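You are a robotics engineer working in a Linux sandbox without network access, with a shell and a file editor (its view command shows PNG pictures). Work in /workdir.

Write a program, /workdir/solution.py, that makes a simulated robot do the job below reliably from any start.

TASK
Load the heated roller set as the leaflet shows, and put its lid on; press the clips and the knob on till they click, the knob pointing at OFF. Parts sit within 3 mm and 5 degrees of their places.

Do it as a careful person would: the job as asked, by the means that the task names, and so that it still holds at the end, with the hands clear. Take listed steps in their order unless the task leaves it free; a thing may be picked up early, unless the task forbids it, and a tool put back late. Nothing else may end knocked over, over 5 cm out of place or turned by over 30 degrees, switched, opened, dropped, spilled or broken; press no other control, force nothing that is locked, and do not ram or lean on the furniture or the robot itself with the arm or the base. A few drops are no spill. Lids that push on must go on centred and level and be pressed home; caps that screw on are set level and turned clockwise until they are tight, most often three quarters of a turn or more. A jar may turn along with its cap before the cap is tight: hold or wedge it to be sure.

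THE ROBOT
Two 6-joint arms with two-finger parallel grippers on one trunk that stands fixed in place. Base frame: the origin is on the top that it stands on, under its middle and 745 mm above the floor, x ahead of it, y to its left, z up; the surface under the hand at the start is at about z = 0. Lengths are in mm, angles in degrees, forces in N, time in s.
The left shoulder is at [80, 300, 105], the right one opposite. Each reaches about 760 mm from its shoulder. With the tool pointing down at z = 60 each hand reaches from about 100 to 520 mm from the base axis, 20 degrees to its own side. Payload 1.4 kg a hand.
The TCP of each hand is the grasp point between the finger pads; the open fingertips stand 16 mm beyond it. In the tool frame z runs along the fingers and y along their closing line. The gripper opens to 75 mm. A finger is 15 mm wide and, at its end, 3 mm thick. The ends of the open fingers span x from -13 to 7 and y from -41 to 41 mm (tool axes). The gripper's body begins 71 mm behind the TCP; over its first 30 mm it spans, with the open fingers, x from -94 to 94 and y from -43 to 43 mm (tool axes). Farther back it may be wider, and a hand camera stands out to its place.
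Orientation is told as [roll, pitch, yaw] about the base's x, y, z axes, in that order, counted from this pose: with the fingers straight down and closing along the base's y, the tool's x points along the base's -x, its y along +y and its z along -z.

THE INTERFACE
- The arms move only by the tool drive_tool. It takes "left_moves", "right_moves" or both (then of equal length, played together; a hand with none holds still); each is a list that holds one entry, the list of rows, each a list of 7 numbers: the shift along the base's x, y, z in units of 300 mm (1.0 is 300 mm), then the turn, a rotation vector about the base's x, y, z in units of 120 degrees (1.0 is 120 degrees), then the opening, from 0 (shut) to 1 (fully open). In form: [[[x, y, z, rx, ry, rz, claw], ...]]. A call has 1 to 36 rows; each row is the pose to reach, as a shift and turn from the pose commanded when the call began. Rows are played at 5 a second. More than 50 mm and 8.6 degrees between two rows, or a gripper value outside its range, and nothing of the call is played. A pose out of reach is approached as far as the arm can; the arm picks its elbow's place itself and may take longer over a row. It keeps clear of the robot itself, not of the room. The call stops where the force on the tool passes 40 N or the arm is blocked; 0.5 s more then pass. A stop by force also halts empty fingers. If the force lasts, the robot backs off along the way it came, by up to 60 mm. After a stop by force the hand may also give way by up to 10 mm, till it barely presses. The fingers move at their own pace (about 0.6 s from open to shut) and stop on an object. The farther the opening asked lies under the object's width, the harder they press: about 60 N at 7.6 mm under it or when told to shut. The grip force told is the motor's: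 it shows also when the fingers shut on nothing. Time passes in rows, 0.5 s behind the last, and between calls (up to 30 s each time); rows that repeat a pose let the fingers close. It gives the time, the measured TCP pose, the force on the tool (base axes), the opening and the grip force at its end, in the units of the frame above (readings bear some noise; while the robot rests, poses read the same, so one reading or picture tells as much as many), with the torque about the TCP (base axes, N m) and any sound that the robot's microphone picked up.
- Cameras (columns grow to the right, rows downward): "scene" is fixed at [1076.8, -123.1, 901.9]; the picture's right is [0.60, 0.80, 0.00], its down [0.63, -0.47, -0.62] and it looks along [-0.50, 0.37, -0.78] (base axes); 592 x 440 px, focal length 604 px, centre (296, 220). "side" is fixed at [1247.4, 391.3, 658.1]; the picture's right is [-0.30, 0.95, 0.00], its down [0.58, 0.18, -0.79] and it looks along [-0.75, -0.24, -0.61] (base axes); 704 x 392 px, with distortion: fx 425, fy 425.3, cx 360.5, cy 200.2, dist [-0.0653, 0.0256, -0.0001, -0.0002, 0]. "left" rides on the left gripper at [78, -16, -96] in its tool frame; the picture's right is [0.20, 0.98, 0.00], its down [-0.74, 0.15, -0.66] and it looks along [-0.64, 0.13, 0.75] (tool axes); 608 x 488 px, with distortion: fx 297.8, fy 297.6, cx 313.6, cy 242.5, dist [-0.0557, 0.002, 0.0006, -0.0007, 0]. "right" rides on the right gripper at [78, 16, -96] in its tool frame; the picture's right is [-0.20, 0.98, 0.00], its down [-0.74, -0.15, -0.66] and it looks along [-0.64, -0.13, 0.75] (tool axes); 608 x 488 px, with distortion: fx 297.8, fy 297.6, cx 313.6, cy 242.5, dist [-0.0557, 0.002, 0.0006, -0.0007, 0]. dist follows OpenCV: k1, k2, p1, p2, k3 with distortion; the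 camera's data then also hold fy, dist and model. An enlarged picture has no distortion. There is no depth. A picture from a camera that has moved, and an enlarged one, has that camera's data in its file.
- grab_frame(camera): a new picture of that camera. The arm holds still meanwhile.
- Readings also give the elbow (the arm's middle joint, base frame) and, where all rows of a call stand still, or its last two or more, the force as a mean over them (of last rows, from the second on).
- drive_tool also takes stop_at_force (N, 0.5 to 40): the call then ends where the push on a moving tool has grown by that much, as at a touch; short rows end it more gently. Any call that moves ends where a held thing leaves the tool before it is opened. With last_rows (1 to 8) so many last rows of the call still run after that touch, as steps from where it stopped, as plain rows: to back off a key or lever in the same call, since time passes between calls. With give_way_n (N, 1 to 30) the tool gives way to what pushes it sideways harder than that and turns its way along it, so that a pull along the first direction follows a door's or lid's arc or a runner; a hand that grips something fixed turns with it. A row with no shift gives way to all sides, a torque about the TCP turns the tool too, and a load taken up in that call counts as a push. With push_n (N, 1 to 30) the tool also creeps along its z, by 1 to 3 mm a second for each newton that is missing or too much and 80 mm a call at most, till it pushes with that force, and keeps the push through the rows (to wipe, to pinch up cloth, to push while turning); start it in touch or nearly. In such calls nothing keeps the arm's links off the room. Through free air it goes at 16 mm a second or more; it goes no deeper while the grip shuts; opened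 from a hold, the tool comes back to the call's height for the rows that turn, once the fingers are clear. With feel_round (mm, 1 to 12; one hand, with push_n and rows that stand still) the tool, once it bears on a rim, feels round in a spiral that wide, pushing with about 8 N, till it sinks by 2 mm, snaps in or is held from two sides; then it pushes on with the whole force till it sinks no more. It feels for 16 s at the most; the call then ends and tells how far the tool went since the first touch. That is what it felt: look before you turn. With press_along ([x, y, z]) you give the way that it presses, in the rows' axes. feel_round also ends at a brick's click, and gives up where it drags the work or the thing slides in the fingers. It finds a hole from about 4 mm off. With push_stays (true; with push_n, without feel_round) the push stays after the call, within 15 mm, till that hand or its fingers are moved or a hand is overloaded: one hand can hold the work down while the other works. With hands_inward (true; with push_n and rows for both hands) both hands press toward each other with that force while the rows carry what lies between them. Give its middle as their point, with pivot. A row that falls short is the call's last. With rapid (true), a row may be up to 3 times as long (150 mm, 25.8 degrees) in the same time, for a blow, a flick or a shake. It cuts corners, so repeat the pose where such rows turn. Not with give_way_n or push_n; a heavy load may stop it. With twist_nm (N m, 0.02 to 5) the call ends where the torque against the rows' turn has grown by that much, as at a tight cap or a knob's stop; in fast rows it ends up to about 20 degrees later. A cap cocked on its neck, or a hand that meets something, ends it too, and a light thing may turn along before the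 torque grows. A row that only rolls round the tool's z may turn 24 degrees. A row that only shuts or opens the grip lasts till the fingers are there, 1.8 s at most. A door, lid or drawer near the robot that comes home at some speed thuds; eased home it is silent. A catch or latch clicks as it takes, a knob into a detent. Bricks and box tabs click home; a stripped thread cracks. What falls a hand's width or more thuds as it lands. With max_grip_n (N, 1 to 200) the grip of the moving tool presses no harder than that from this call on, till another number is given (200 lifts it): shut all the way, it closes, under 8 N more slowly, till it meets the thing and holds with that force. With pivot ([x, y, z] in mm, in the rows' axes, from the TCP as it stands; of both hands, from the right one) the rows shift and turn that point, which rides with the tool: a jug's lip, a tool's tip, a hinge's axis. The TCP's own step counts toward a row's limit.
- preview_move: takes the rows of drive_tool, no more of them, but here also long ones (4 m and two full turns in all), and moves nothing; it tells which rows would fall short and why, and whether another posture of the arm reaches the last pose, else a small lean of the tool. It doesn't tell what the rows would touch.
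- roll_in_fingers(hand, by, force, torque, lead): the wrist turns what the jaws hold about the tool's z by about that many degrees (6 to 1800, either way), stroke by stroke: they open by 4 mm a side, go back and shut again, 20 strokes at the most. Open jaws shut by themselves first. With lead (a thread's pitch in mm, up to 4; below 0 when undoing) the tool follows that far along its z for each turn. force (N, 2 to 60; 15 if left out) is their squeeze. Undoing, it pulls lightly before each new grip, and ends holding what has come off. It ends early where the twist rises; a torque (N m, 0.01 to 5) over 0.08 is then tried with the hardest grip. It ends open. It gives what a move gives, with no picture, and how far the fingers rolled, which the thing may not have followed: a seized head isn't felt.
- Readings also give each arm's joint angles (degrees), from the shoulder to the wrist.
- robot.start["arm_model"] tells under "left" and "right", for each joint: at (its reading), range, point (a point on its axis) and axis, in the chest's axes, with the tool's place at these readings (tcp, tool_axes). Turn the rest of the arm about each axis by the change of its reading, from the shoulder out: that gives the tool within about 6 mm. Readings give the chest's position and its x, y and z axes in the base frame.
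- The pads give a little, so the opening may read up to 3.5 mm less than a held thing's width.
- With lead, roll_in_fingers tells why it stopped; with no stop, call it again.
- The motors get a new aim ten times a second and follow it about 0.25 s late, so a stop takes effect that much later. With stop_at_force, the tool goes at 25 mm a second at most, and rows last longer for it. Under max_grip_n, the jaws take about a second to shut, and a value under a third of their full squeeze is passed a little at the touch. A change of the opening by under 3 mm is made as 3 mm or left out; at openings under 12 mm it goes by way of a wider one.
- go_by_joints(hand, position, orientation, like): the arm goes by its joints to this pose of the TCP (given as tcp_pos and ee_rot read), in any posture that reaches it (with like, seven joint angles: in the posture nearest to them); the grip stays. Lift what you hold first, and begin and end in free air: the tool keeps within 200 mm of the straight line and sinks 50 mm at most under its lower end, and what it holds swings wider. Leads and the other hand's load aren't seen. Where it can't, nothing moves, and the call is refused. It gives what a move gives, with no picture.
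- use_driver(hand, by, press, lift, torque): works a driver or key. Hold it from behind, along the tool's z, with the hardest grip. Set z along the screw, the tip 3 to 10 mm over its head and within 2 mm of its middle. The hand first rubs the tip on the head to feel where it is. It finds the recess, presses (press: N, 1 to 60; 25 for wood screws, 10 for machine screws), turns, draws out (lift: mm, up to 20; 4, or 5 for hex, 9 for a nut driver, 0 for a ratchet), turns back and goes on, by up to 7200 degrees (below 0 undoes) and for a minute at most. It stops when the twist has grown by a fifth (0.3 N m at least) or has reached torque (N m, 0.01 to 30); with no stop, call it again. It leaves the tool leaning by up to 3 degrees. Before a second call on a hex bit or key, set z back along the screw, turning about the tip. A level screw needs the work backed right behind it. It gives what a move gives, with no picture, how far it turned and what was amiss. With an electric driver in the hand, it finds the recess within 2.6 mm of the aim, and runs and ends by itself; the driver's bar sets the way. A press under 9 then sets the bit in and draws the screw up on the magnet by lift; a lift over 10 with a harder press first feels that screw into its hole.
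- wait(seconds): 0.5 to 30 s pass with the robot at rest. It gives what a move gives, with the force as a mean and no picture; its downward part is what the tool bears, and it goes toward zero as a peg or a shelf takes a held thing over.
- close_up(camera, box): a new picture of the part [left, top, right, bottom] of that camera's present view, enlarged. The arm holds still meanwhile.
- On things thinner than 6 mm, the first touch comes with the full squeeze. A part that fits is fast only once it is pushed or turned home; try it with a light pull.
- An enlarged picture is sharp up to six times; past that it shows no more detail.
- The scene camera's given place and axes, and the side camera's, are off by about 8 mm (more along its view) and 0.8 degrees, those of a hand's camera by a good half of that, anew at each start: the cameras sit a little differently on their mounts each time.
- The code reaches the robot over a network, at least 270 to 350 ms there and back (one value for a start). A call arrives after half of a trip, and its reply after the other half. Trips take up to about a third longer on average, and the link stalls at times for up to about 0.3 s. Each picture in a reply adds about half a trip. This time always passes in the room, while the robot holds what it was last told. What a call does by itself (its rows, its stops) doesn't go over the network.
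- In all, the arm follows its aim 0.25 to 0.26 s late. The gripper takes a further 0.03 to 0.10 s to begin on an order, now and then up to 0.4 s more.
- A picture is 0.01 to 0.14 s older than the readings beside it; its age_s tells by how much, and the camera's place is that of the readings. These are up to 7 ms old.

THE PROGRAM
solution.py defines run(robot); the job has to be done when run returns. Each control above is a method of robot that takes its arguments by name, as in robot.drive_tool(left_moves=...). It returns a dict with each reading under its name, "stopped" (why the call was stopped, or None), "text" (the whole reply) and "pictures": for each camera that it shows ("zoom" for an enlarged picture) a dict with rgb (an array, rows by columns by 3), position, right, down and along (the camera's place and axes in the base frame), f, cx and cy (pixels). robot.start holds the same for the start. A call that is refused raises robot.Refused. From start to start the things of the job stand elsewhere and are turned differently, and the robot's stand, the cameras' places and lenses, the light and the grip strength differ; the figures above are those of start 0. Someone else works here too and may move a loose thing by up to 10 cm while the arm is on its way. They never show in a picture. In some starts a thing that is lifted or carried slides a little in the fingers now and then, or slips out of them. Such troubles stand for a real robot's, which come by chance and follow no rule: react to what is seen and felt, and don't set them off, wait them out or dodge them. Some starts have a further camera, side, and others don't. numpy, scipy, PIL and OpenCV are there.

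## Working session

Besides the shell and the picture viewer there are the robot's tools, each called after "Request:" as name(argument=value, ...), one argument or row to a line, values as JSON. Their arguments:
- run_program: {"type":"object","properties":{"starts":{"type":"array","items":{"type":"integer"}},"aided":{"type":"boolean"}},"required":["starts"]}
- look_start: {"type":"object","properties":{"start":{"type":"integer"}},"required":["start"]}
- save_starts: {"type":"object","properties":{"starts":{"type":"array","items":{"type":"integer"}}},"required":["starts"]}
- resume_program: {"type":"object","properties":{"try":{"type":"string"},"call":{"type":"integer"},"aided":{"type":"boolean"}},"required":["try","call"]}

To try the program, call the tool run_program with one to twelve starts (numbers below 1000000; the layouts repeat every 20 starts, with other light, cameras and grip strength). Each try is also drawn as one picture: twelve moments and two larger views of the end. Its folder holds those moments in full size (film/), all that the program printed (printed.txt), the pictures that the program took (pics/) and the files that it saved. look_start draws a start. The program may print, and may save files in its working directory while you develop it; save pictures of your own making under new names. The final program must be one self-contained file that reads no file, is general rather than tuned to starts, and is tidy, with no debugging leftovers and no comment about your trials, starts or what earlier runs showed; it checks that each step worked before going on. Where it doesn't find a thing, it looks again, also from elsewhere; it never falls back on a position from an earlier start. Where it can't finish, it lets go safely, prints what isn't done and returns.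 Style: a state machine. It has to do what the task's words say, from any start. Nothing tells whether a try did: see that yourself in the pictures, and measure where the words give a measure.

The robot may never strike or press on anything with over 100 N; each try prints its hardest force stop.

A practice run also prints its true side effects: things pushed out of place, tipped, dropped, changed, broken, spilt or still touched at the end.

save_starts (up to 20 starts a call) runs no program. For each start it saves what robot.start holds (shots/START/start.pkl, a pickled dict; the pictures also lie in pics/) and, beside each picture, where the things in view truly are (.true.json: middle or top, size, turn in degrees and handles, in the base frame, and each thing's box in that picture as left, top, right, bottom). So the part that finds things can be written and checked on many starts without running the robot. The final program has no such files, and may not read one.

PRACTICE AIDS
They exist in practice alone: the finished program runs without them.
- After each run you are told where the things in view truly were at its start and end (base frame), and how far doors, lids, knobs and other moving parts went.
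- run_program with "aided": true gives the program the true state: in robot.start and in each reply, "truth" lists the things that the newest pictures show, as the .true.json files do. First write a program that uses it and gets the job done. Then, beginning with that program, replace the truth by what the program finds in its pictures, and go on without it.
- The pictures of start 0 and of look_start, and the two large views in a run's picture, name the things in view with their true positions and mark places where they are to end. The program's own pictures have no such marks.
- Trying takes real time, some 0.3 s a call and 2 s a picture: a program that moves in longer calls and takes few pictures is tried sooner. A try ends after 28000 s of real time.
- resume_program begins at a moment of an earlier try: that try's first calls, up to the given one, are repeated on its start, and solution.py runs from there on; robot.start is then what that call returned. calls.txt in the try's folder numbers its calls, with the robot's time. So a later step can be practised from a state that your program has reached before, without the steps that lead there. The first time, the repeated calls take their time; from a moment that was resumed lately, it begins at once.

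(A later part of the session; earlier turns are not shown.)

```bash
cd /workdir && cat src/p7*.py
```

```text
class Job:
    """One part to be put on its seat, which is given in the heater's axes."""

    def __init__(self, make, seat):
        self.make, self.seat = make, Pose(seat)
        self.name = make().name
        self.failures = self.misses = 0


class Loader:
    """The state machine. Each state is a method that returns the next one."""

    MAX_FAILURES = 7
    # Where the camera looks for parts: x, y, heading, lean, distance.
    SPOTS = [(480, 280, -70, 10, 230), (630, 280, -55, 30, 230), (800, 180, -20, 32, 440),
             (320, 240, -70, 0, 230), (240, 240, -90, 0, 230), (240, 110, -90, 0, 230),
             (330, 110, -70, 0, 230), (450, 40, -40, 20, 230)]

    def __init__(self, robot):
        self.pilot = Pilot(robot)
        self.arm, self.hand, self.heater = self.pilot.arm, self.pilot.hand, self.pilot.heater
        self.things = self.pilot.things
        self.jobs = ([Job(partial(Roller, size), post) for size in range(3)
                      for post in Heater.POSTS[size][::-1]]
                     + [Job(Clip, slot) for slot in Heater.SLOTS]
                     + [Job(Knob, Heater.SPINDLE), Job(Lid, Heater.LID_SEAT)])
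        self.part = self.grasp_pose = None
        self.searches = self.spin = self.pull = 0

    @property
    def job(self):
        return self.jobs[0]

    @property
    def seat(self):
        return self.heater @ self.job.seat

    def run(self, state=None):
        state = state or self.find_heater
        while state:
            try:
                state = state()
            except (Interrupted, self.pilot.robot.Refused) as trouble:
                state = self.count(trouble)

    def count(self, trouble):
        print(f"{self.job.name}: {trouble}")
        self.job.failures += 1
        return self.recover if self.job.failures < self.MAX_FAILURES else None

    def loose(self, name=None):
        return [thing for thing in self.things if isinstance(thing, Part) and not thing.carrier
                and name in (None, thing.name)]

    # Finding things

    def find_heater(self):
        pilot, calibration = self.pilot, self.pilot.calibration
        if self.heater in self.things:
            self.things.remove(self.heater)
        for heading, reach in ((-20, 400), (-20, 340), (5, 400), (-45, 400), (-20, 460)):
            place = pilot.kin.base + turn(2, heading) @ [reach, 0, 190]
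            q = calibration.solve(Pose(place, hand_axes(heading, 22)))[0]
            if self.arm.aim_known:
                pilot.drive(self.arm.paced(np.linspace(self.arm.q, q, 10), 35, ease=True))
            else:
                self.arm.anchor(q)
            view = pilot.picture()
            score, rough = find_heater(view)
            if score > 0.15:
                calibration.x[calibration.HEATER] = rough
                calibration.doubt_heater(30)
                pilot.place_view(view)
                if calibration.update(view, [], align_rings(calibration, view, [])):
                    self.things.append(self.heater)
                    pilot.sync()
                    return self.calibrate
        raise Interrupted("the heater is not to be seen")

    def calibrate(self):
        """Looks at the posts from all sides, which shows how hand and camera truly lie."""
        seen = 0
        for x, heading, lean, distance in ((20, -40, 20, 260), (0, -85, 15, 240), (60, -30, 45, 280),
                                           (90, -10, 55, 230), (0, 10, 25, 250), (-30, 40, 15, 230),
                                           (-70, -10, 5, 230)):
            target = self.heater.world([x, 0, Heater.DECK])
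            seen += self.pilot.look_at(target, heading, lean, distance).heater_seen
        if seen < 4:
            raise Interrupted("the heater's rings were not seen well enough")
        return self.search

    def search(self):
        """Looks over the bench till it has seen all the parts that are still to go on."""
        spots = self.SPOTS
        if self.part:
            spots = sorted(spots, key=lambda spot: norm(self.part.place[:2] - spot[:2]))
        swing = (0, 35, -30)[self.searches % 3]
        self.searches += 1
        for x, y, heading, lean, distance in spots:
            view = self.pilot.look_at(np.array([x, y, 30]), heading + swing, lean + abs(swing) / 3,
                                      distance)
            self.review(view)
            for job in {job.name: job for job in self.missing()}.values():
                self.discover(view, job.make)
            if not self.missing():
                break
        if not self.loose(self.job.name):
            raise Interrupted("none was found")
        return self.choose

    def missing(self):
        return [job for job in self.jobs
                if len(self.loose(job.name)) < sum(other.name == job.name for other in self.jobs)]

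    def discover(self, view, make):
        """Adds the parts of one kind that a view shows standing on the bench."""
        probe, found = make(), []
        tiles = np.array(list(product(range(120, 921, 40), range(-40, 381, 40), [MAT])))
        reach = min(probe.RANGE, 4 * (view.place[2] - MAT - probe.bounds[1, 2]))
        near = norm(tiles - view.place) < reach
        for tile in tiles[near & view.shows(tiles + probe.bounds.mean(0))]:
            if probe.hunt(view, tile, 20, probe.CELL, probe.TURN_STEP) > 0.2:
                found.append((probe.refine(view, probe.place), probe + 0))
        for _, pose in sorted(found, key=lambda item: -item[0]):
            part = make()
            part.move_to(pose)
            if all(thing.distances(part.world(part.skin)).min() > -3 for thing in self.things):
                fitting, in_sight = part.fit(view, self.things, reach=0.75 * part.CELL)
                if fitting > 0.7 and in_sight > 0.6:
                    self.things.append(part)

    def locate(self, view, part):
        """Fits a loose part; tells whether it is there, or None if it is hidden."""
        before, standing = part + 0, part.axes[2, 2] > 0.9 and part.place[2] < MAT + 6
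        if standing:
            part.move_to(Pose(part.place * [1, 1, 0] + MAT * Z, turn(2, bearing(part.axes[:, 0]))))
        foot = part.place
        fitting, in_sight = part.fit(view, self.things)
        if standing and fitting < 0.85 and in_sight > 0.6:
            first = part + 0
            part.refine(view, foot)
            rival = part.fit(view, self.things)
            if rival[0] > max(fitting + 0.1, 0.75) and rival[1] > 0.6:
                return True
            part.move_to(first)
        if fitting > 0.55 and in_sight > 0.35:
            return True
        part.move_to(before)
        return False if in_sight > 0.7 and fitting < 0.35 else None

    def review(self, view):
        """Forgets the loose parts that are no longer where they were; tells whether all are."""
        gone = [part for part in self.loose() if norm(part.place - view.place) < part.RANGE - 90
                and self.locate(view, part) is False]
        for part in gone:
            self.things.remove(part)
        return not gone

    # Fetching a part

    def putting_scores(self, part):
        """How well each of a part's grasps does at the seat, in the best of its like turns."""
        grasps, _, spins = part.grasps()
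        before = part + 0
        part.move_to(self.seat + -200 * Z)
        scores = self.pilot.rate((self.seat + part.DEPTHS[1] * Z) @ grasps,
                                 part.HOVER + 5 - part.DEPTHS[1], part.width + part.RELEASE)
        part.move_to(before)
        alike = (spins[0][:, None] - spins[0]) % part.SYMMETRY == 0
        return np.where(alike, scores[:, None], -100).max(-1)

    def best_grasp(self, part, putting):
        """The score and pose of the best grasp among those with a putting score."""
        grasps, leans, _ = part.grasps()
        usable = putting > 0
        grasps = grasps[usable]
        taking = self.pilot.rate(part @ grasps, 38, part.width + 16)
        if not (taking > 0).any():
            return 0, None
        eyes = (part @ grasps + 15 * Z).world(self.pilot.calibration.mount_place)
        hidden = np.any([shaded(other.local(eyes * 0 + part.middle), other.local(eyes),
                                other.solids, 6) for other in self.things if other is not part], 0)
        scores = (taking > 0) * (60 + taking + putting[usable] - 0.35 * leans[usable] - 10 * hidden)
        return scores.max(), grasps[scores.argmax()]

    def choose(self):
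        """Picks the part and the grasp that leave most room where it lies and where it goes."""
        parts = self.loose(self.job.name)
        if not parts:
            return self.search
        direct = self.putting_scores(parts[0])
        for putting in (direct, np.ones_like(direct)):
            choices = [(*self.best_grasp(part, putting), part) for part in parts]
            score, self.grasp_pose, self.part = max(choices, key=lambda choice: choice[0])
            if score:
                return self.approach
        if isinstance(self.part, Lid):
            return self.stretch
        self.things.remove(self.part)
        raise Interrupted("none is within reach")

    def stretch(self):
        """Plans to take a far lid with the fingertips, and the room that the camera needs."""
        pilot, lid = self.pilot, self.part
        heading = bearing(lid.place - pilot.kin.base)
        lean, roll, depth, drop = np.array(list(product(
            range(56, 89, 2), (0, -8), (8, 5, 3, 1, -1, -3, -5, -7), (1, 3, 6)))).T
        axes = hand_axes(heading, lean, roll)
        poses = Pose(lid.world((lid.HEAD - drop[:, None]) * Z)
                     + (depth[:, None] - Hand.TIP) * axes[..., 2], axes)
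        q, short = pilot.calibration.solve(poses)
        merit = (np.interp(depth, (-7, 0, 5, 8), (-24, -5, 0, 0.5)) + np.interp(drop, (1, 3), (-2, 0))
                 + 0.3 * roll - 0.1 * lean + 0.2 * np.minimum(q[:, 2], 36))
        fine, home, best = np.flatnonzero(short < 0.1), self.heater + 0, -np.inf
        for pull in (0, 10, 20, 30, 36, 42, 48, 56, 66, 80) if len(fine) else ():
            self.heater.move_to(home @ Pose(-pull * X))
            pilot.sync()
            room = pilot.room(q[fine], lid.width + 16)
            scores = (merit[fine] + np.interp(room, (-20, 0, 4, 9), (-100, -10, -3, 0))
                      - 0.06 * pull - 2 * (pull > 0))
            if scores.max() > best and room[scores.argmax()] > -3:
                best, self.pull, pick = scores.max(), pull, fine[scores.argmax()]
        self.heater.move_to(home)
        pilot.sync()
        if best == -np.inf:
            raise Interrupted("it is out of reach")
        print("stretch", self.pull, lean[pick], roll[pick], depth[pick], drop[pick], best, q[pick])
        self.grasp_pose = lid.inverse() @ poses[pick]
        return self.move_heater if self.pull else self.approach

    def move_heater(self):
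        """Draws the heater toward the robot by the nearest roller on its middle line."""
        pilot, handle = self.pilot, Roller(PINK)
        handle.move_to(self.heater @ Pose(Heater.POSTS[PINK, 0]))
        pose = handle @ Pose(handle.GRASP - 4 * Z, hand_axes(0, 26))
        self.arm.opening = handle.width + 14
        pilot.go(pose + 36 * Z)
        if not pilot.look().heater_seen:
            raise Interrupted("the heater is not where it was")
        pilot.slide(pose)
        pilot.settle(pose, within=1.2, tries=2)
        pilot.grip(0)
        start = self.hand.place
        try:
            pilot.drag(-self.pull * self.heater.axes[:, 0])
        finally:
            pilot.calibration.x[pilot.calibration.HEATER][:2] += (self.hand.place - start)[:2]
            pilot.calibration.doubt_heater(4)
            pilot.grip(handle.width + 14)
        pilot.rise(135)
        if not pilot.look_at(self.heater.world([0, 0, 50]), -25, 15).heater_seen:
            raise Interrupted("the heater is not where it was")
        return self.choose

    def approach(self):
        pilot, part = self.pilot, self.part
        self.arm.opening = part.width + 16
        for rise in (52 if self.grasp_pose.axes[2, 2] > -0.4 else 38, 0):
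            target = part @ self.grasp_pose + rise * Z
            pilot.go(target) if rise else pilot.slide(target)
            view = pilot.look()
            if not self.review(view) or rise and not self.locate(view, part):
                if part in self.things:
                    self.things.remove(part)
                raise Interrupted("things are not where they were")
        return self.grasp

    def grasp(self):
        pilot, part = self.pilot, self.part
        pilot.settle(part @ self.grasp_pose, within=1.3, tries=3)
        pilot.grip(0)
        if not part.width - 9 < self.arm.width < part.width + 3:
            raise Interrupted("the fingers did not close on it")
        part.attach(self.hand)
        part.hold.place[1] -= part.hold.world(part.GRASP[2] * Z)[1]
        self.arm.payload = part.weight
        pilot.slide(self.hand + 25 * Z)
        return self.carry

    def check_hold(self, view):
        """Measures how the part lies between the fingers, taking it as unmoved if that fits."""
        part, best = self.part, 0.4
        if self.arm.width < part.width - 9:
            raise Interrupted("it slipped out")
        if part.bounds[1, 2] < 40:
            view = self.pilot.picture(part.middle, 28)
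        before, found = part + 0, None
        for spread, reach in (([1.5, 0.7, 1.5, 0.6, 1.2, part.TWIST], 3),
                              ([6, 1.5, 6, 1, 10, 3 * part.TWIST], 10)):
            fitting, in_sight = part.fit(view, self.things, np.array(spread), self.hand.axes, reach)
            if fitting > best + 0.15:
                best, found = fitting, part + 0
            part.move_to(before)
        if not found and isinstance(part, Lid) and in_sight < 0.7:
            return
        if not found:
            raise Interrupted("it is not between the fingers as it should be")
        part.move_to(found)
        part.attach(self.hand)

    def rests(self):
        """Where the part may be set down: the lid across the rollers, all else on the bench."""
        if isinstance(self.part, Lid):
            place = Heater.LID_SEAT + [0, -6, Roller.HEIGHT]
            return self.heater @ Pose([place, place], turn(2, [90, -90]))
        spots = np.array(list(product(range(215, 381, 33), range(50, 300, 33), range(0, 360, 20))))
        return Pose(spots * [1, 1, 0] + MAT * Z, turn(2, spots[:, 2]))

    def set_down(self):
        """Puts the part down near the robot, to take it anew from there."""
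        pilot, part, rests = self.pilot, self.part, self.rests()
        self.job.failures += 0.5
        scores = pilot.rate(rests @ part.hold.inverse() + 14 * Z, 30, part.width + 16, loaded=True)
        putting, held = self.putting_scores(part), part + 0
        for i in np.argsort(-scores)[:(scores > 0).sum()]:
            part.move_to(rests[i])
            score = self.best_grasp(part, putting)[0]
            part.move_to(held)
            if score:
                return self.lower(rests[i])
        raise Interrupted("there is no room to set it down")

    def lower(self, rest):
        pilot, part = self.pilot, self.part
        pose = rest @ part.hold.inverse()
        pilot.go(pose + 20 * Z)
        pilot.settle(pose + 10 * Z, within=2, tries=2)
        pilot.slide(pose + -1 * Z, speed=6)
        self.let_go(16)
        part.attach(None)
        pilot.rise(part.place[2] + part.bounds[1, 2] + 15)
        self.review(pilot.look_at(part.middle, bearing(part.place - pilot.kin.base), 0, 280))
        return self.choose

    def let_go(self, gap):
        if self.arm.payload:
            self.arm.payload = 0.0
            self.pilot.drive([self.arm.q])
        self.pilot.grip(self.arm.width + gap + 1.5)

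    # Putting it on

    def tool_for(self, height, spin_by=None):
        """The tool pose that holds the part upright at a height over its seat.

        After each miss it lies a little farther aside, on a spiral.
        """
        axes = turn(2, self.spin if spin_by is None else spin_by)
        aside = 1.1 * np.sqrt(self.job.misses % 9) * turn(2, 137.5 * self.job.misses) @ X
        return self.seat @ Pose(aside + height * Z, axes) @ self.part.hold.inverse()

    def carry(self):
        pilot, part = self.pilot, self.part
        spins = np.arange(0, 360, part.SYMMETRY)
        scores = pilot.rate(self.tool_for(part.DEPTHS[1], spins), part.HOVER - part.DEPTHS[1],
                            part.width + part.RELEASE)
        if scores.max() < 0:
            return self.set_down
        self.spin = spins[scores.argmax()]
        over = self.tool_for(part.HOVER + 16)
        back = over.axes[:, 2] * [1, 1, 0]
        pilot.go(over + -100 * back * norm(back))
        view = pilot.look()
        self.check_hold(view)
        if view.heater_due and not view.heater_seen:
            if not pilot.look_at(self.heater.world([0, 0, 50]), -20, 25).heater_seen:
                raise Interrupted("the heater is not where it was")
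        return self.align

    def align(self):
        pilot, part = self.pilot, self.part
        pilot.go(self.tool_for(part.HOVER))
        self.check_hold(pilot.look())
        if part.HOVER > part.ENTRY + 15:
            pilot.settle(self.tool_for(part.HOVER - 6), part.hold.place, 2, 2, part.LEVER)
            pilot.slide(self.tool_for(part.ENTRY + 9))
            self.check_hold(pilot.look())
        pilot.settle(self.tool_for(part.ENTRY + 3.5), part.hold.place, 0.45 + 0.45 * part.LEVER, 5,
                     part.LEVER)
        return self.insert

    def insert(self):
        pilot, part = self.pilot, self.part
        self.arm.clicked = False
        heights = np.arange(part.DEPTHS[0], part.DEPTHS[1] + 1, 2.0)
        roomy = pilot.rate(self.tool_for(0) + heights[:, None] * Z, 0, part.width + part.RELEASE) > 0
        height = heights[roomy][0] if roomy.any() else heights[-1]
        pilot.settle(self.tool_for(part.ENTRY - 5), part.hold.place, 0, 1, part.LEVER)
        pilot.slide(self.tool_for(height), speed=8)
        pilot.calibration.doubt_heater(0.3)
        off = self.seat.local(part.place)
        print('inserted', off, height)
        if off[2] > part.ENTRY - 3:
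            self.job.misses += 1
            pilot.slide(self.tool_for(part.HOVER))
            if self.job.misses % 4 == 0:
                raise Interrupted("it did not go on")
            return self.align
        if isinstance(part, Knob):
            self.push_home(self.hand + (1 - off[2]) * Z)
        return self.release

    def push_home(self, pose):
        """Presses toward a pose, harder and harder and rocking at last, till it clicks."""
        for force, rock in ((12, 0), (22, 0), (31, 0), (38, 0), (38, 2), (38, -2), (43, 0)):
            q = self.pilot.calibration.solve(pose @ Pose(axes=turn(1, rock)))[0]
            if self.arm.clicked or self.arm.follow([q], -force * Z):
                break
            self.pilot.sync(); print('pushed', force, self.arm.force, self.hand.place - pose.place, self.arm.clicked)
        self.pilot.drive([self.arm.q])

    def release(self):
        pilot, part = self.pilot, self.part
        self.let_go(part.RELEASE)
        part.move_to(self.seat)
        part.attach(self.heater)
        pilot.rise(part.place[2] + part.bounds[1, 2] + 15)
        return self.press if part.CLICKS and not self.arm.clicked else self.verify

    def press(self):
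        """Takes the part anew, with the hand nearly upright, and presses it home."""
        pilot, part = self.pilot, self.part
        self.arm.opening = part.width + 4
        pilot.go(self.seat @ part.PRESS + 22 * Z)
        pilot.look()
        if not self.is_seated(pilot.picture(part.middle, 35), 6):
            raise Interrupted("it is not on its seat")
        pose = self.seat @ part.PRESS
        pilot.settle(pose + 15 * Z, within=0.9, tries=3)
        pilot.slide(pose, speed=6)
        pilot.grip(0)
        self.push_home(pose)
        if not self.arm.clicked:
            raise Interrupted("it did not click")
        return self.release

    def is_seated(self, view, within=4):
        """Whether a view shows the part on its seat, give or take some mm."""
        part = self.part
        part.move_to(self.seat)
        fitting, in_sight = part.fit(view, self.things, np.array([1.5, 1.5, 4, 1.5, 1.5, 3]))
        off = self.seat.local(part.place)
        print("seated", part.name, round(fitting, 2), round(in_sight, 2), off, spin_of(self.seat.axes.T @ part.axes))
        return fitting > 0.55 and in_sight > 0.3 and abs(off).max() < within

    def verify(self):
        pilot, part = self.pilot, self.part
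        for heading in (None, -50, 10):
            if heading is None and isinstance(part, Lid):
                heading = -20
            view = pilot.look() if heading is None else pilot.look_at(part.middle, heading, 20, 150 + 2 * part.bounds[1, 0])
            if isinstance(part, Knob):
                view = pilot.picture(part.middle, 28)
            if self.is_seated(view):
                self.jobs.pop(0)
                return self.choose if self.jobs else self.finish
        raise Interrupted("it is not on its seat")

    def finish(self):
        self.pilot.go(Pose(self.pilot.kin.base + [300, 0, 220], hand_axes(-10, 15)))

    def recover(self):
        pilot, part = self.pilot, self.part
        if pilot.held and self.arm.width > part.width - 9:
            pilot.rise(130)
            return self.carry
        if part in self.things and part.carrier:
            self.things.remove(part)
        self.arm.payload = 0.0
        pilot.grip(max(self.arm.opening, self.arm.width + 6))
        pilot.rise(135)
        return self.search if self.heater in self.things else self.find_heater


def run(robot):
    Loader(robot).run()
```

```bash
cd /workdir && cat exp/log.py && cat sim.py && cat ed.py mk.sh && cat rv.py st.py
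```

```text
import pickle, time, traceback, io, os, glob
np.set_printoptions(precision=1, suppress=True, linewidth=200, legacy='1.25')
RESUME = None
import builtins
def print(*a, flush=True):
    with open('trace.txt', 'a') as f: builtins.print(*a, file=f)
    if 'Sim' in globals(): builtins.print(*a, flush=True)
class Logged:
    def __init__(s, robot, first=0):
        s.r = robot; s.start = robot.start; s.Refused = robot.Refused; s.time = 0; s.states = {}
        s.log = [dict(call='none')] * first + [dict({k: v for k, v in robot.start.items() if k != 'pictures'}, call='start')]
    def __getattr__(s, name):
        def call(**k):
            r = getattr(s.r, name)(**k)
            d = {a: b for a, b in r.items() if a != 'pictures'}; d['call'] = name; d['args'] = k
            s.log.append(d); s.time = r.get('time', s.time)
            if r.get('stopped'): print('STOPPED', len(s.log) - 1, r['stopped'])
            if r.get('heard'): print('SOUND', len(s.log) - 1, r['heard'])
            return r
        return call
    def save(s): pickle.dump(s.log, open('log.pkl', 'wb')); pickle.dump(s.states, open('states.pkl', 'wb'))
class Pick(pickle.Pickler):
    def persistent_id(s, o):
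        if isinstance(o, Logged): return 'robot'
        if isinstance(o, type) and globals().get(o.__name__) is o and o.__module__ == Loader.__module__: return o.__name__
def freeze(o):
    b = io.BytesIO(); Pick(b).dump(o); return b.getvalue()
def thaw(b, robot):
    u = pickle.Unpickler(io.BytesIO(b)); u.persistent_load = lambda k: robot if k == 'robot' else globals()[k]; return u.load()
QUIET = ('grasp', 'release', 'insert', 'approach')
def traced(robot, cls):
    import inspect
    for name in [n for n, f in vars(cls).items() if n in STATES]:
        def wrapped(self, f=getattr(cls, name), name=name):
            k = len(robot.log) - 1; robot.states[k, name] = freeze(self)
            print('[%d %.0fs] %s' % (k, robot.time, name), flush=True); return f(self)
        wrapped.__name__ = name; setattr(cls, name, wrapped)
STATES = 'find_heater calibrate search choose stretch move_heater approach grasp set_down carry align insert release verify recover press finish'.split()
TROUBLES = []
_count = Loader.count
def count(self, trouble):
    TROUBLES.append('%s: %s' % (self.job.name[:7], str(trouble)[:30])); return _count(self, trouble)
Loader.count = count
_fit = Part.fit
def fit(self, view, *a, **k):
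    b = self.place.copy(); r = _fit(self, view, *a, **k)
    if self.carrier or (r[0] < .6 and r[1] > .35 and self in a[0]): print('    fit', self.name, self.place, '%.2f %.2f' % r, 'moved', self.place - b)
    return r
Part.fit = fit
_look = Pilot.look
def look(self):
    v = _look(self); print('  look #%d' % (len(self.robot.log) - 1), 'due' * v.heater_due, 'seen' * v.heater_seen, *map(float, v.report), 'at', self.hand.place, 'lean %.0f' % np.degrees(np.arccos(-self.hand.axes[2, 2])), 'heading %.0f' % bearing(self.hand.axes[:, 2]))
    self.robot.log[-1].update(q=v.q, load=v.load, width=v.width, x=self.calibration.x.copy(), cov=self.calibration.cov.astype(np.float32), things=[(type(t).__name__, getattr(t, 'colour', 0), t.place.copy(), t.axes.copy(), type(t.carrier).__name__) for t in self.things])
    return v
Pilot.look = look
def truth(robot, word, low=-99):
    for d in robot.log[::-1]:
        if 'truth' in d: return [(t['centre'], t['yaw'], t['tilt']) for t in d['truth'] if word in t['name'] and t['centre'][2] > low]
def script(loader, state): loader.run(getattr(loader, state))
def run(robot):
    try:
        if RESUME:
            name, call, state = RESUME; first = pickle.load(open('/workdir/shots/%s/start.pkl' % 15, 'rb'))
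            robot = Logged(robot, call); robot.start = dict(first, **{k: v for k, v in robot.start.items() if k != 'pictures'})
            loader = thaw(pickle.load(open('/workdir/runs/%s/states.pkl' % name, 'rb'))[call, state], robot); traced(robot, Loader)
            script(loader, state)
        else:
            robot = Logged(robot); traced(robot, Loader); Loader(robot).run()
    except Exception: print(traceback.format_exc()); builtins.print(traceback.format_exc()[-300:])
    finally: robot.save(); builtins.print('t', robot.time, 'troubles', TROUBLES)
"""rough offline mock: python3 sim.py START [exp files]"""
from rp import *
COL=[(120,70,170),(235,100,140),(50,170,165)]
class Refused(Exception): pass
class Sim:
    Refused=Refused
    def __init__(s,n):
        s.start=pickle.load(open(f'/workdir/shots/{n}/start.pkl','rb')); s.rng=np.random.default_rng(n); s.t=0; s.pics=0; s.calls=0
        s.arm=Arm(s); s.kin=s.arm.kin; s.q=s.arm.q.copy(); s.aim=s.q.copy(); s.cmd=Pose(*s.kin.pose(s.q)); s.width=75.
        s.H=Heater(); s.C=Calibration(s.kin,s.start,s.H); sd=np.sqrt(np.diag(s.C.cov)); sd[24:30]=0; s.C.x=s.C.x+0.7*sd*s.rng.normal(size=36)
        T=[t for f in glob.glob(f'/workdir/shots/{n}/pics/*.true.json') for t in json.load(open(f))['things']]
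        h=[t for t in T if 'heater' in t['name']][0]; s.C.x[33:]=[*h['centre'][:2],wrap(h['yaw']-180)]; s.H.move_to(Pose([*h['centre'][:2],0],turn(2,wrap(h['yaw']-180))))
        s.parts=[]; s.H.place[0]+=float(os.environ.get('DX',0)); s.C.x[33]=s.H.place[0]
        def add(p,x,y,a=0): p.move_to(s.H@Pose([x,y,MAT],turn(2,a))); s.parts.append(p)
        for i in range(3):
            for j in range(4): add(Roller((i+j)%3),-205-66*i,-58+66*j)
        for i in range(4): add(Clip(),-60+60*i,145,(-5,6,-8,5)[i])
        add(Knob(),-125,145,-40)
        if 'Lid' in globals(): add(Lid(),275,40,90)
        s.hand=Hand(); s.held=None; s.fixed=False; s.push=0; s.sound=''; s.worst=99
    def true(s):
        s.load=s.kin.weight(s.q)-Arm.STIFFNESS*(s.aim-s.q); s.hand.move_to(s.C.tool(s.q,s.load))
        if s.held and s.fixed:
            d=(s.hand@s.held.hold).place-s.held.place; d[2]=0
            if isinstance(s.held,Roller):
                for t in [s.H]+[t for t in s.parts if t.place[2]>45]: t.place=t.place+d
                s.C.x[33:35]+=d[:2]
        elif s.held: s.held.move_to(s.hand@s.held.hold)
    def step(s,aim,lag=True):
        s.aim,aim=aim,aim-s.push-(Arm.LAG_ROWS*(aim-s.aim) if lag else 0); g=Arm.FRICTION_PER_LOAD*abs(s.kin.weight(s.q)); q=np.clip(s.q,aim-Arm.FRICTION[0]-g,aim+Arm.FRICTION[1]+g)
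        s.q=q+(abs(q-s.q)>.03)*np.minimum(Arm.SCATTER*.5,abs(q-s.q))*s.rng.normal(size=6); s.true()
        sp=s.hand.spheres(s.width); P=s.hand.world(sp[:,:3])
        for t in [s.H]+s.parts:
            if t is not s.held:
                d=(t.distances(P)-sp[:,3]).min()
                if d<-1 and d<s.worst-1: print('   SIM touch',getattr(t,'name','heater'),t.place,round(d,1),'call',s.calls); s.worst=d
    def rep(s):
        s.calls+=1; d={k:v for k,v in s.start.items() if k!='pictures'}; p,R=s.kin.pose(s.q); s.worst=99
        d.update({'left_tcp_pos':list(np.round(p,1)),'left_joint angles':list(np.round(np.insert(s.q,2,0),1)),'time':s.t,'text':'','heard':s.sound,'left_gripper_width':s.width,'stopped':None}); s.sound=''; return d
    def grip(s,w):
        if s.held and w>s.width+1:
            p=s.held; s.held=None; l=s.H.local(p.place); seats=np.vstack([Heater.POSTS.reshape(-1,3),Heater.SLOTS,Heater.SPINDLE,[38,0,51]]); k=norm((seats-l)[:,:2]).argmin()
            print('   SIM released',p.name,'off',l-seats[k],'tilt %.1f'%np.degrees(np.arccos(p.axes[2,2])),'yaw %.1f'%bearing(s.H.axes.T@p.axes[:,0]),'t %.0f'%s.t)
            if norm((seats[k]-l)[:2])<4: p.move_to(s.H@Pose(seats[k]))
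            else: p.move_to(Pose(p.place*[1,1,0]+((113.2 if l[2]>104 else 96) if isinstance(p,Lid) and l[2]>80 else MAT)*Z,turn(2,bearing(p.axes[:,0]))))
        if not s.held and w<s.width:
            for p in s.parts:
                if p.distances(s.hand.world([[0,0,k] for k in (0,5,10,15)])).min()<0 and w<p.width:
                    s.held=p; s.fixed=p.place[2]>45 and not isinstance(p,Lid); p.attach(s.hand); y=p.hold.world([0,0,p.GRASP[2]])[1]; p.hold.place[1]-=y; print('   SIM grasp',p.name,s.H.local(p.place),'side %.1f'%y,'lean %.0f'%np.degrees(np.arccos(-s.hand.axes[2,2])),'heading %.0f'%bearing(s.hand.axes[:,2]))
        s.width=max(w,s.held.width-1.5 if s.held else 0)
    def drive_tool(s,left_moves,**k):
        r=np.array(left_moves[0]); assert 1<=len(r)<=36; pr=np.zeros(7); c0=s.cmd
        for w in r:
            assert norm(w[:3]-pr[:3])*300<=50 and norm(spin_of(spin(w[3:6]*120)@spin(pr[3:6]*120).T))<=8.6 and 0<=w[6]<=1; pr=w
            s.cmd=Pose(c0.place+w[:3]*300,spin(w[3:6]*120)@c0.axes); s.grip(w[6]*75); s.step(s.kin.solve(s.cmd.place,s.cmd.axes)[0])
        s.t+=len(r)*.2+.85; return s.rep()
    def go_by_joints(s,hand,position,orientation,**k):
        s.cmd=Pose(position,Rotation.from_euler('xyz',orientation,degrees=True).as_matrix()@turn(1,180)); s.step(s.kin.solve(s.cmd.place,s.cmd.axes)[0],False); s.t+=1.5; return s.rep()
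    def grab_frame(s,camera): return s.rep()
    def wait(s,seconds): s.t+=seconds; return s.rep()
    def close_up(s,camera,box):
        s.true(); s.pics+=1; s.t+=.5; K=2
        F,CX,CY=(262.7,313.9,242.3) if box[2]-box[0]>600 else (lambda z:(297.8*z,(313.6-box[0])*z,(242.5-box[1])*z))(608/(box[2]-box[0]))
        v=View(dict(rgb=np.zeros((486*K,608*K,3)),f=F*K,cx=CX*K,cy=CY*K),s.q,s.load,s.width); s.C.place_view(v); im=np.full((486*K,608*K,3),(130,133,140),np.uint8)
        def hull(P,c):
            P=np.array(P,float).reshape(-1,3); z=(P-v.place)@v.axes[:,2]
            if z.max()<12: return
            if z.min()<10:
                a,b=P[z>=10],P[z<10]; za,zb=z[z>=10],z[z<10]; P=np.vstack([a,(a[:,None]+(b-a[:,None])*((za[:,None]-10)/(za[:,None]-zb))[...,None]).reshape(-1,3)])
            cv2.fillConvexPoly(im,cv2.convexHull(np.int32(np.round(v.pixels(P)*4))),tuple(int(x) for x in c),shift=2)
        def cyl(t,c,r,z0,z1,col): hull(t.world(np.vstack([circle(np.array([c[0],c[1],z]),r,40,0)[:,:3] for z in (z0,z1)])),col)
        def bx(t,x,y,z,col): hull(t.world(np.array(list(product(x,y,z)))),col)
        bx(s.H,(-155,155),(-95,95),(9,51),(225,220,205)); bx(s.H,(-70,146),(-83,83),(51,51),(160,162,170)); cyl(s.H,Heater.SPINDLE,8.3,51.4,51.4,(90,90,95)); items=[]
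        for size in range(3):
            for p in Heater.POSTS[size]:
                cyl(s.H,p,Heater.RING_RADII[size],51.2,51.2,COL[size])
                if not any(norm(t.place-s.H.world(p))<1 for t in s.parts): items.append((s.H.world(p),lambda p=p,size=size:cyl(s.H,p,Heater.POST_RADII[size],51,95,(190,185,180))))
        def draw(t):
            if isinstance(t,Roller):
                c=np.array(COL[t.colour]); cyl(t,(0,0),t.radius,0,4,c*.7); cyl(t,(0,0),t.radius-1.2,4,58,c*.7); cyl(t,(0,0),t.radius,58,62,c*.7)
                if t.local(v.place)[2]>62: cyl(t,(0,0),t.radius,62,62,c); cyl(t,(0,0),3,62,62,(250,250,250))
            elif isinstance(t,Clip):
                for k in (-1,1):
                    for pc in ([(5,0),(10.4,0),(10.4,9),(8.5,17),(3.2,17),(3.2,4)],[(8.5,17),(8.25,36),(6,36),(2,22.4),(2,17.5)],[(-2,17.5),(2,17.5),(2,22.4),(-2,22.4)]): hull(t.world([[x*k,y,z] for x,z in pc for y in (-12,12)]),(30,30,32))
            elif isinstance(t,Knob): cyl(t,(0,0),13.2,0,16.8,(60,60,62)); bx(t,(1.3,13),(-1.3,1.3),(16.8,16.8),(230,230,230))
            else:
                old=im.copy(); hx,hy=t.bounds[1,:2]; bx(t,(-hx,hx),(-hy,hy),(0,72),(150,110,190)); im[:]=cv2.addWeighted(old,.6,im,.4,0); cyl(t,(0,0),11,72,90,(90,50,130)); cyl(t,(0,0),13.8,90,95.5,(110,65,160))
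        items+=[(t.place,lambda t=t:draw(t)) for t in s.parts]
        for _,f in sorted(items,key=lambda i:-norm((i[0]-v.place)[:2])): f()
        for o in s.hand.outlines(s.width): hull(o,(45,43,42))
        im=cv2.resize(im,(608,486),interpolation=cv2.INTER_AREA); im=np.clip(im+s.rng.normal(0,2,im.shape),0,255).astype(np.uint8); cv2.imwrite('/tmp/dry/%03d.png'%s.pics,im[:,:,::-1])
        p,R=s.kin.pose(s.q); A=R@s.C.mount_axes; s.calls+=1
        return dict(stopped=None,text='',pictures=dict(zoom=dict(rgb=im,f=F,cx=CX,cy=CY,position=list(p+R@s.C.mount_place),right=A[:,0],down=A[:,1],along=A[:,2])))
_follow=Arm.follow
def follow(self,path,push=0*Z,learn=False):
    s=getattr(self.robot,'r',self.robot)
    if push[2]<-20: s.sound='snap'
    keep=self.payload; self.payload=0; r=_follow(self,path,0*Z,learn); self.payload=keep; return r
Arm.follow=follow
if __name__=='__main__':
    os.makedirs('/tmp/dry',exist_ok=True); sim=Sim(int(sys.argv[1]))
    for f in sys.argv[2:]: exec(compile(open(f).read(),f,'exec'))
    if os.environ.get('SKIP'):
        n=int(os.environ['SKIP']); _init=Loader.calibrate
        def init(self):
            _init(self); done=self.jobs[:n]; del self.jobs[:n]
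            for j in done:
                p=j.make(); p.move_to(self.heater@j.seat); p.attach(self.heater); self.things.append(p)
                t=[t for t in sim.parts if t.name==j.name and t.place[2]<20][0]; t.move_to(sim.H@j.seat)
            return self.search
        Loader.calibrate=init
    os.chdir('/tmp/dry'); t0=time.process_time(); run(sim); print('sim time %.0f pics %d calls %d cpu %.0f'%(sim.t,sim.pics,sim.calls,time.process_time()-t0))
def sub(f,a,b,n=1):
    f=f if '/' in f or '.' in f else __import__('glob').glob(f'/workdir/src/{f}_*.py')[0]
    s=open(f).read(); assert s.count(a)>=1,(f,a); assert n==0 or s.count(a)==1,('many',a); s=s.replace(a,b); open(f,'w').write(s)
def between(f,a,b,new):
    f=f if '/' in f or '.' in f else __import__('glob').glob(f'/workdir/src/{f}_*.py')[0]
    s=open(f).read(); i=s.index(a); j=s.index(b,i+1) if b else len(s); open(f,'w').write(s[:i]+new+s[j:])
#!/bin/sh
# mk.sh [experiment files]: builds solution.py from the parts
cd /workdir && cat src/p*.py "$@" > solution.py
"""rebuild the views of a logged run: rv(run) -> {call: View (with .things, .truth)}"""
from ms import *
def rv(run,only=None):
    Lg=pickle.load(open(f'/workdir/runs/{run}/log.pkl','rb')); st=dict(Lg[0]); f0=f'/workdir/runs/{run}/pics/000_left.png'
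    st['pictures']={'left':pic(f0 if os.path.exists(f0) else '/workdir/shots/15/pics/000_left.png')}
    fs=sorted(glob.glob(f'/workdir/runs/{run}/pics/*zoom.png')); calls=[(i,l) for i,l in enumerate(Lg) if l['call']=='close_up']; out={}; kin=Kinematics(st)
    for f,(i,l) in zip(fs,calls):
        if 'x' not in l or (only is not None and i not in only): continue
        v=View(pic(f),l['q'],l['load'],l['width']); H=Heater(); C=Calibration(kin,st,H); C.x=l['x'].copy(); C.cov=l['cov'].astype(float); C.place_view(v); hand=Hand(); hand.move_to(v.tool); v.mask(hand.outlines(v.width))
        v.f=f; v.C=C; v.H=H; v.hand=hand; v.things=[]; v.truth=l.get('truth')
        for n,c,p,a,car in l['things']:
            if n=='Heater': v.things.append(H); continue
            t=Roller(c) if n=='Roller' else globals()[n](); t.move_to(Pose(p,a)); t.car=car; v.things.append(t)
        out[i]=v
    return out
def show(v,z=1,gain=1.2,things=None,crop=None):
    im=wire(v,[],z,gain); m=cv2.resize(v.free,None,fx=z,fy=z,interpolation=cv2.INTER_NEAREST); cs,_=cv2.findContours(m.astype(np.uint8),cv2.RETR_LIST,cv2.CHAIN_APPROX_SIMPLE); cv2.drawContours(im,cs,-1,(0,160,0),1)
    for t in things or v.things:
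        e=t.seen_edges(v,v.things)
        if len(e): paint(v,e[:,:3],z,(0,255,255),im)
    cv2.putText(im,v.f[-12:-9],(4,14),0,.5,(0,0,255),1)
    return im if crop is None else im[int(crop[1]*z):int(crop[3]*z),int(crop[0]*z):int(crop[2]*z)]
def zoomv(run,k):
    """the zoom picture at call k, placed like the look just before it"""
    Lg=pickle.load(open(f'/workdir/runs/{run}/log.pkl','rb')); j=max(i for i in range(k) if 'x' in Lg[i]); v=rv(run,[j])[j]
    fs=sorted(glob.glob(f'/workdir/runs/{run}/pics/*zoom.png')); calls=[i for i,l in enumerate(Lg) if l['call']=='close_up']
    f=fs[calls.index(k)]; w=View(pic(f),v.q,v.load,v.width); v.C.place_view(w); w.mask(v.hand.outlines(v.width)); w.f=f; w.C=v.C; w.H=v.H; w.hand=v.hand; w.things=v.things; return w
def passes(v,part,z=1,gain=1.3,crop=None):
    im=wire(v,[],z,gain); e=part.world_edges(v); e=e[part.stands_out(e,v,v.things)]
    if len(e):
        n,f,s=v.measure(e,2.5); m,g=v.misses(e[:,:3],n,f); ok=abs(m)<.7+.4*norm(g)
        for sel,c in ((s&ok,(0,255,0)),(s&~ok,(0,255,255)),(~s,(0,0,255))): paint(v,e[sel,:3],z,c,im)
    return im if crop is None else im[int(crop[1]*z):int(crop[3]*z),int(crop[0]*z):int(crop[2]*z)]
if __name__=='__main__':
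    ims=[]
    for a in sys.argv[3:]:
        run,ks=a.split(':'); ks=[int(k) for k in ks.split(',')]; V=rv(run,ks); ims+=[show(V[k],crop=(0,0,608,int(sys.argv[2]))) for k in ks]
    mont('/workdir/v/a.png',ims,int(sys.argv[1]))
"""load a pickled Loader: st(path, state, k=-1)"""
from rv import *
exec(open('/workdir/exp/log.py').read().split("QUIET =")[0])
def states(d): return pickle.load(open(d+'/states.pkl','rb'))
def st(d,state,k=-1):
    S=states(d); key=[x for x in S if x[1]==state][k]; R=Logged(Fake(pickle.load(open('/workdir/shots/15/start.pkl','rb')))); return thaw(S[key],R)
del print
```

```bash
cd /workdir && cat l2.py lidr.py; cat exp/e10.py exp/e11.py; ls runs | tail -30; cat tr.py dr.py tx.py
```

```text
from rv import *
from scipy.optimize import least_squares
D=[]
for s in (34,35,36,37,38,39):
    run=f'025_start{s}'; L=pickle.load(open(f'runs/{run}/log.pkl','rb')); ks=[i for i,l in enumerate(L[:330]) if 'x' in l and i>6]
    for k,v in rv(run,ks).items():
        lid=Lid(); lid.move_to(v.H@Pose([275,40,9],turn(2,90))); eye=lid.local(v.place)
        if norm(eye)>480 or eye[2]<100: continue
        th=[t for t in v.things if not isinstance(t,Lid)]
        if len(v.H.seen_edges(v,th))<120: continue
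        e=lid.world_edges(v); own=lid.edges(eye); ok=lid.in_sight(e[:,:3],v,th); e=e[ok]; own=own[ok]
        if len(e)<20: continue
        n,f,st=v.measure(e,5); m,g=v.misses(e[:,:3],n,f); d=-m/norm(g)
        for o,dd,a in zip(own[st],d[st],(g/norm(g)[:,None]@lid.axes)[st]): D.append((*o[:3],dd,*a))
D=np.array(D); print(len(D))
def rep(name,sel): print(name,sel.sum(),'median %.2f'%np.median(D[sel,3]),'mad %.2f'%np.median(abs(D[sel,3]-np.median(D[sel,3]))),'normal',np.round(D[sel,4:7].mean(0),2)) if sel.sum() else None
x,y,z=D[:,:3].T; H=np.hypot(x,y)<20
for nm,c in (('x+',x>106.9),('x-',x<-106.9),('y+',y>80.9),('y-',y<-80.9)):
    rep('bottom '+nm,c&(z<.01)); rep('top '+nm,c&(abs(z-72)<.01))
for a in (-1,1):
    for b in (-1,1): rep(f'vert {a}{b}',(x*a>106.9)&(y*b>80.9)&(z>.1)&(z<71.9))
for a in (-1,1): rep(f'stem {a}',H&(z<88)&(D[:,4]*a>0)); rep(f'head side {a}',H&(z>90)&(D[:,4]*a>.7))
rep('head top',H&(D[:,6]>.8))
from st import *
for s in range(28,40):
    L=pickle.load(open(f'runs/025_start{s}/log.pkl','rb')); kin=Kinematics(L[0]); T=L[0]['truth']
    lid=[t for t in T if 'lid' in t['name']][0]; h=[t for t in T if 'heater' in t['name']][0]
    X_=[l for l in L[:130] if 'x' in l]; l=X_[-1]; x=l['x']; H=Pose([*x[33:35],0],turn(2,x[35])); HT=Pose(np.array(h['centre'])*[1,1,0],turn(2,h['yaw']+180))
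    G=H@HT.inverse()
    le=[t for t in l['things'] if t[0]=='Lid']
    lt=G.world(np.array(lid['centre'])*[1,1,0])
    print(s,'H est',x[33:36],'dr %.1f'%(norm(H.place-kin.base)-norm(HT.place-kin.base)),'dbear %.2f'%(bearing(H.place-kin.base)-bearing(HT.place-kin.base)),'dyaw %.2f'%wrap(x[35]-h['yaw']-180),'lid by heater r %.1f'%norm(lt-kin.base),'est-that',le and le[0][2]-lt,'off',x[:6],'stand',x[30:33])

_init = Loader.__init__
def init(self, robot):
    _init(self, robot); del self.jobs[:16]; self.MAX_FAILURES = 3
Loader.__init__ = init
def move_heater(self):
    pilot = self.pilot
    pose = self.heater @ Pose(Heater.POSTS[PINK, 0] + 36 * Z, hand_axes(0, 26))
    self.arm.opening = 30
    pilot.go(pose + 36 * Z); pilot.look(); pilot.slide(pose); pilot.settle(pose, within=1.2, tries=2); pilot.grip(0)
    start = self.hand.place
    pilot.drag(-self.pull * self.heater.axes[:, 0])
    pilot.calibration.x[pilot.calibration.HEATER][:2] += (self.hand.place - start)[:2]
    pilot.calibration.doubt_heater(4); pilot.grip(30); pilot.rise(135)
    if not pilot.look_at(self.heater.world([0, 0, 50]), -25, 15).heater_seen: raise Interrupted("the heater is not where it was")
    return self.choose
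Loader.move_heater = move_heater
_rests = Loader.rests
def rests(self):
    r = _rests(self)
    return r + -17 * Z if isinstance(self.part, Lid) else r
Loader.rests = rests
_lower = Loader.lower
def lower(self, rest):
    R = self.pilot.robot
    R.grab_frame(camera='scene'); self.pilot.look()
    self.pilot.go(rest @ self.part.hold.inverse() + 20 * Z)
    R.grab_frame(camera='scene'); self.pilot.look()
    return _lower(self, rest)
Loader.lower = lower

_verify = Loader.verify
def verify(self):
    if isinstance(self.part, Lid):
        self.is_seated(self.pilot.look()); self.is_seated(self.pilot.picture(self.part.world(85 * Z), 30))
        for h, l in ((-70, 20), (30, 20)): self.is_seated(self.pilot.look_at(self.part.middle, h, l, 300))
    return _verify(self)
Loader.verify = verify
015_start19
016_start14
016_start19
017_start19
018_start19
019_start19
020_start19
021_start19
022_start19
023_start19
024_start20
024_start21
024_start22
024_start23
024_start24
024_start25
024_start26
024_start27
025_start28
025_start29
025_start30
025_start31
025_start32
025_start33
025_start34
025_start35
025_start36
025_start37
025_start38
025_start39
import sys,re
run=sys.argv[1]; a,b=int(sys.argv[2]),int(sys.argv[3]); on=False
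for l in open(f'runs/{run}/trace.txt'):
    m=re.match(r'\[(\d+) ',l) or re.match(r'\s+look #(\d+)',l)
    if m: on=a<=int(m[1])<=b
    if on: print(l.rstrip()[:150])
from st import *
def dump(run,a,b):
    L=pickle.load(open(f'runs/{run}/log.pkl','rb')); kin=Kinematics(L[0]); S=states('runs/'+run)
    key=max([k for k in S if k[0]<=a],key=lambda k:k[0]); ld=thaw(S[key],Logged(Fake(pickle.load(open('/workdir/shots/15/start.pkl','rb')))))
    aim=ld.arm.aim; p,R=kin.pose(aim)
    for i in range(key[0]+1,b+1):
        l=L[i]
        if l['call']=='drive_tool':
            r=np.array(l['args']['left_moves'][0][-1]); p=p+300*r[:3]; R=spin(120*r[3:6])@R; c=kin.solve(p,R)[0]; q=np.array(l['left_joint angles'])[kin.USED]
            if i>=a: print(i,'n',len(l['args']['left_moves'][0]),'tcp',l['left_tcp_pos'],'lag',c-q,'d %.0f'%norm(p-l['left_tcp_pos']),'F',l['left_contact_force'],'w',l['left_gripper_width'],(l['stopped'] or '')[:50],l.get('heard') or '')
            if l['stopped']: p,R=kin.pose(q)
        elif l['call']=='go_by_joints':
            p=np.array(l['args']['position']); R=Rotation.from_euler('xyz',l['args']['orientation'],degrees=True).as_matrix()@turn(1,180).T
if __name__=='__main__':
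    for a in sys.argv[1:]:
        run,x,y=a.split(':'); print(run); dump(run,int(x),int(y))
import pickle,re,collections,sys
C=collections.defaultdict(list)
for s in range(28,40):
    L=pickle.load(open(f'runs/025_start{s}/log.pkl','rb'))
    for i,l in enumerate(L):
        for line in l.get('text','').split('\n'):
            if re.match(r'(time|left_|right_|chest|truth|\s*$)',line): continue
            C[re.sub(r'-?[\d.]+','#',line)[:200]].append((s,i))
for k,v in sorted(C.items(),key=lambda kv:len(kv[1])): print(len(v),k,v[:30] if len(v)<80 else '')
```

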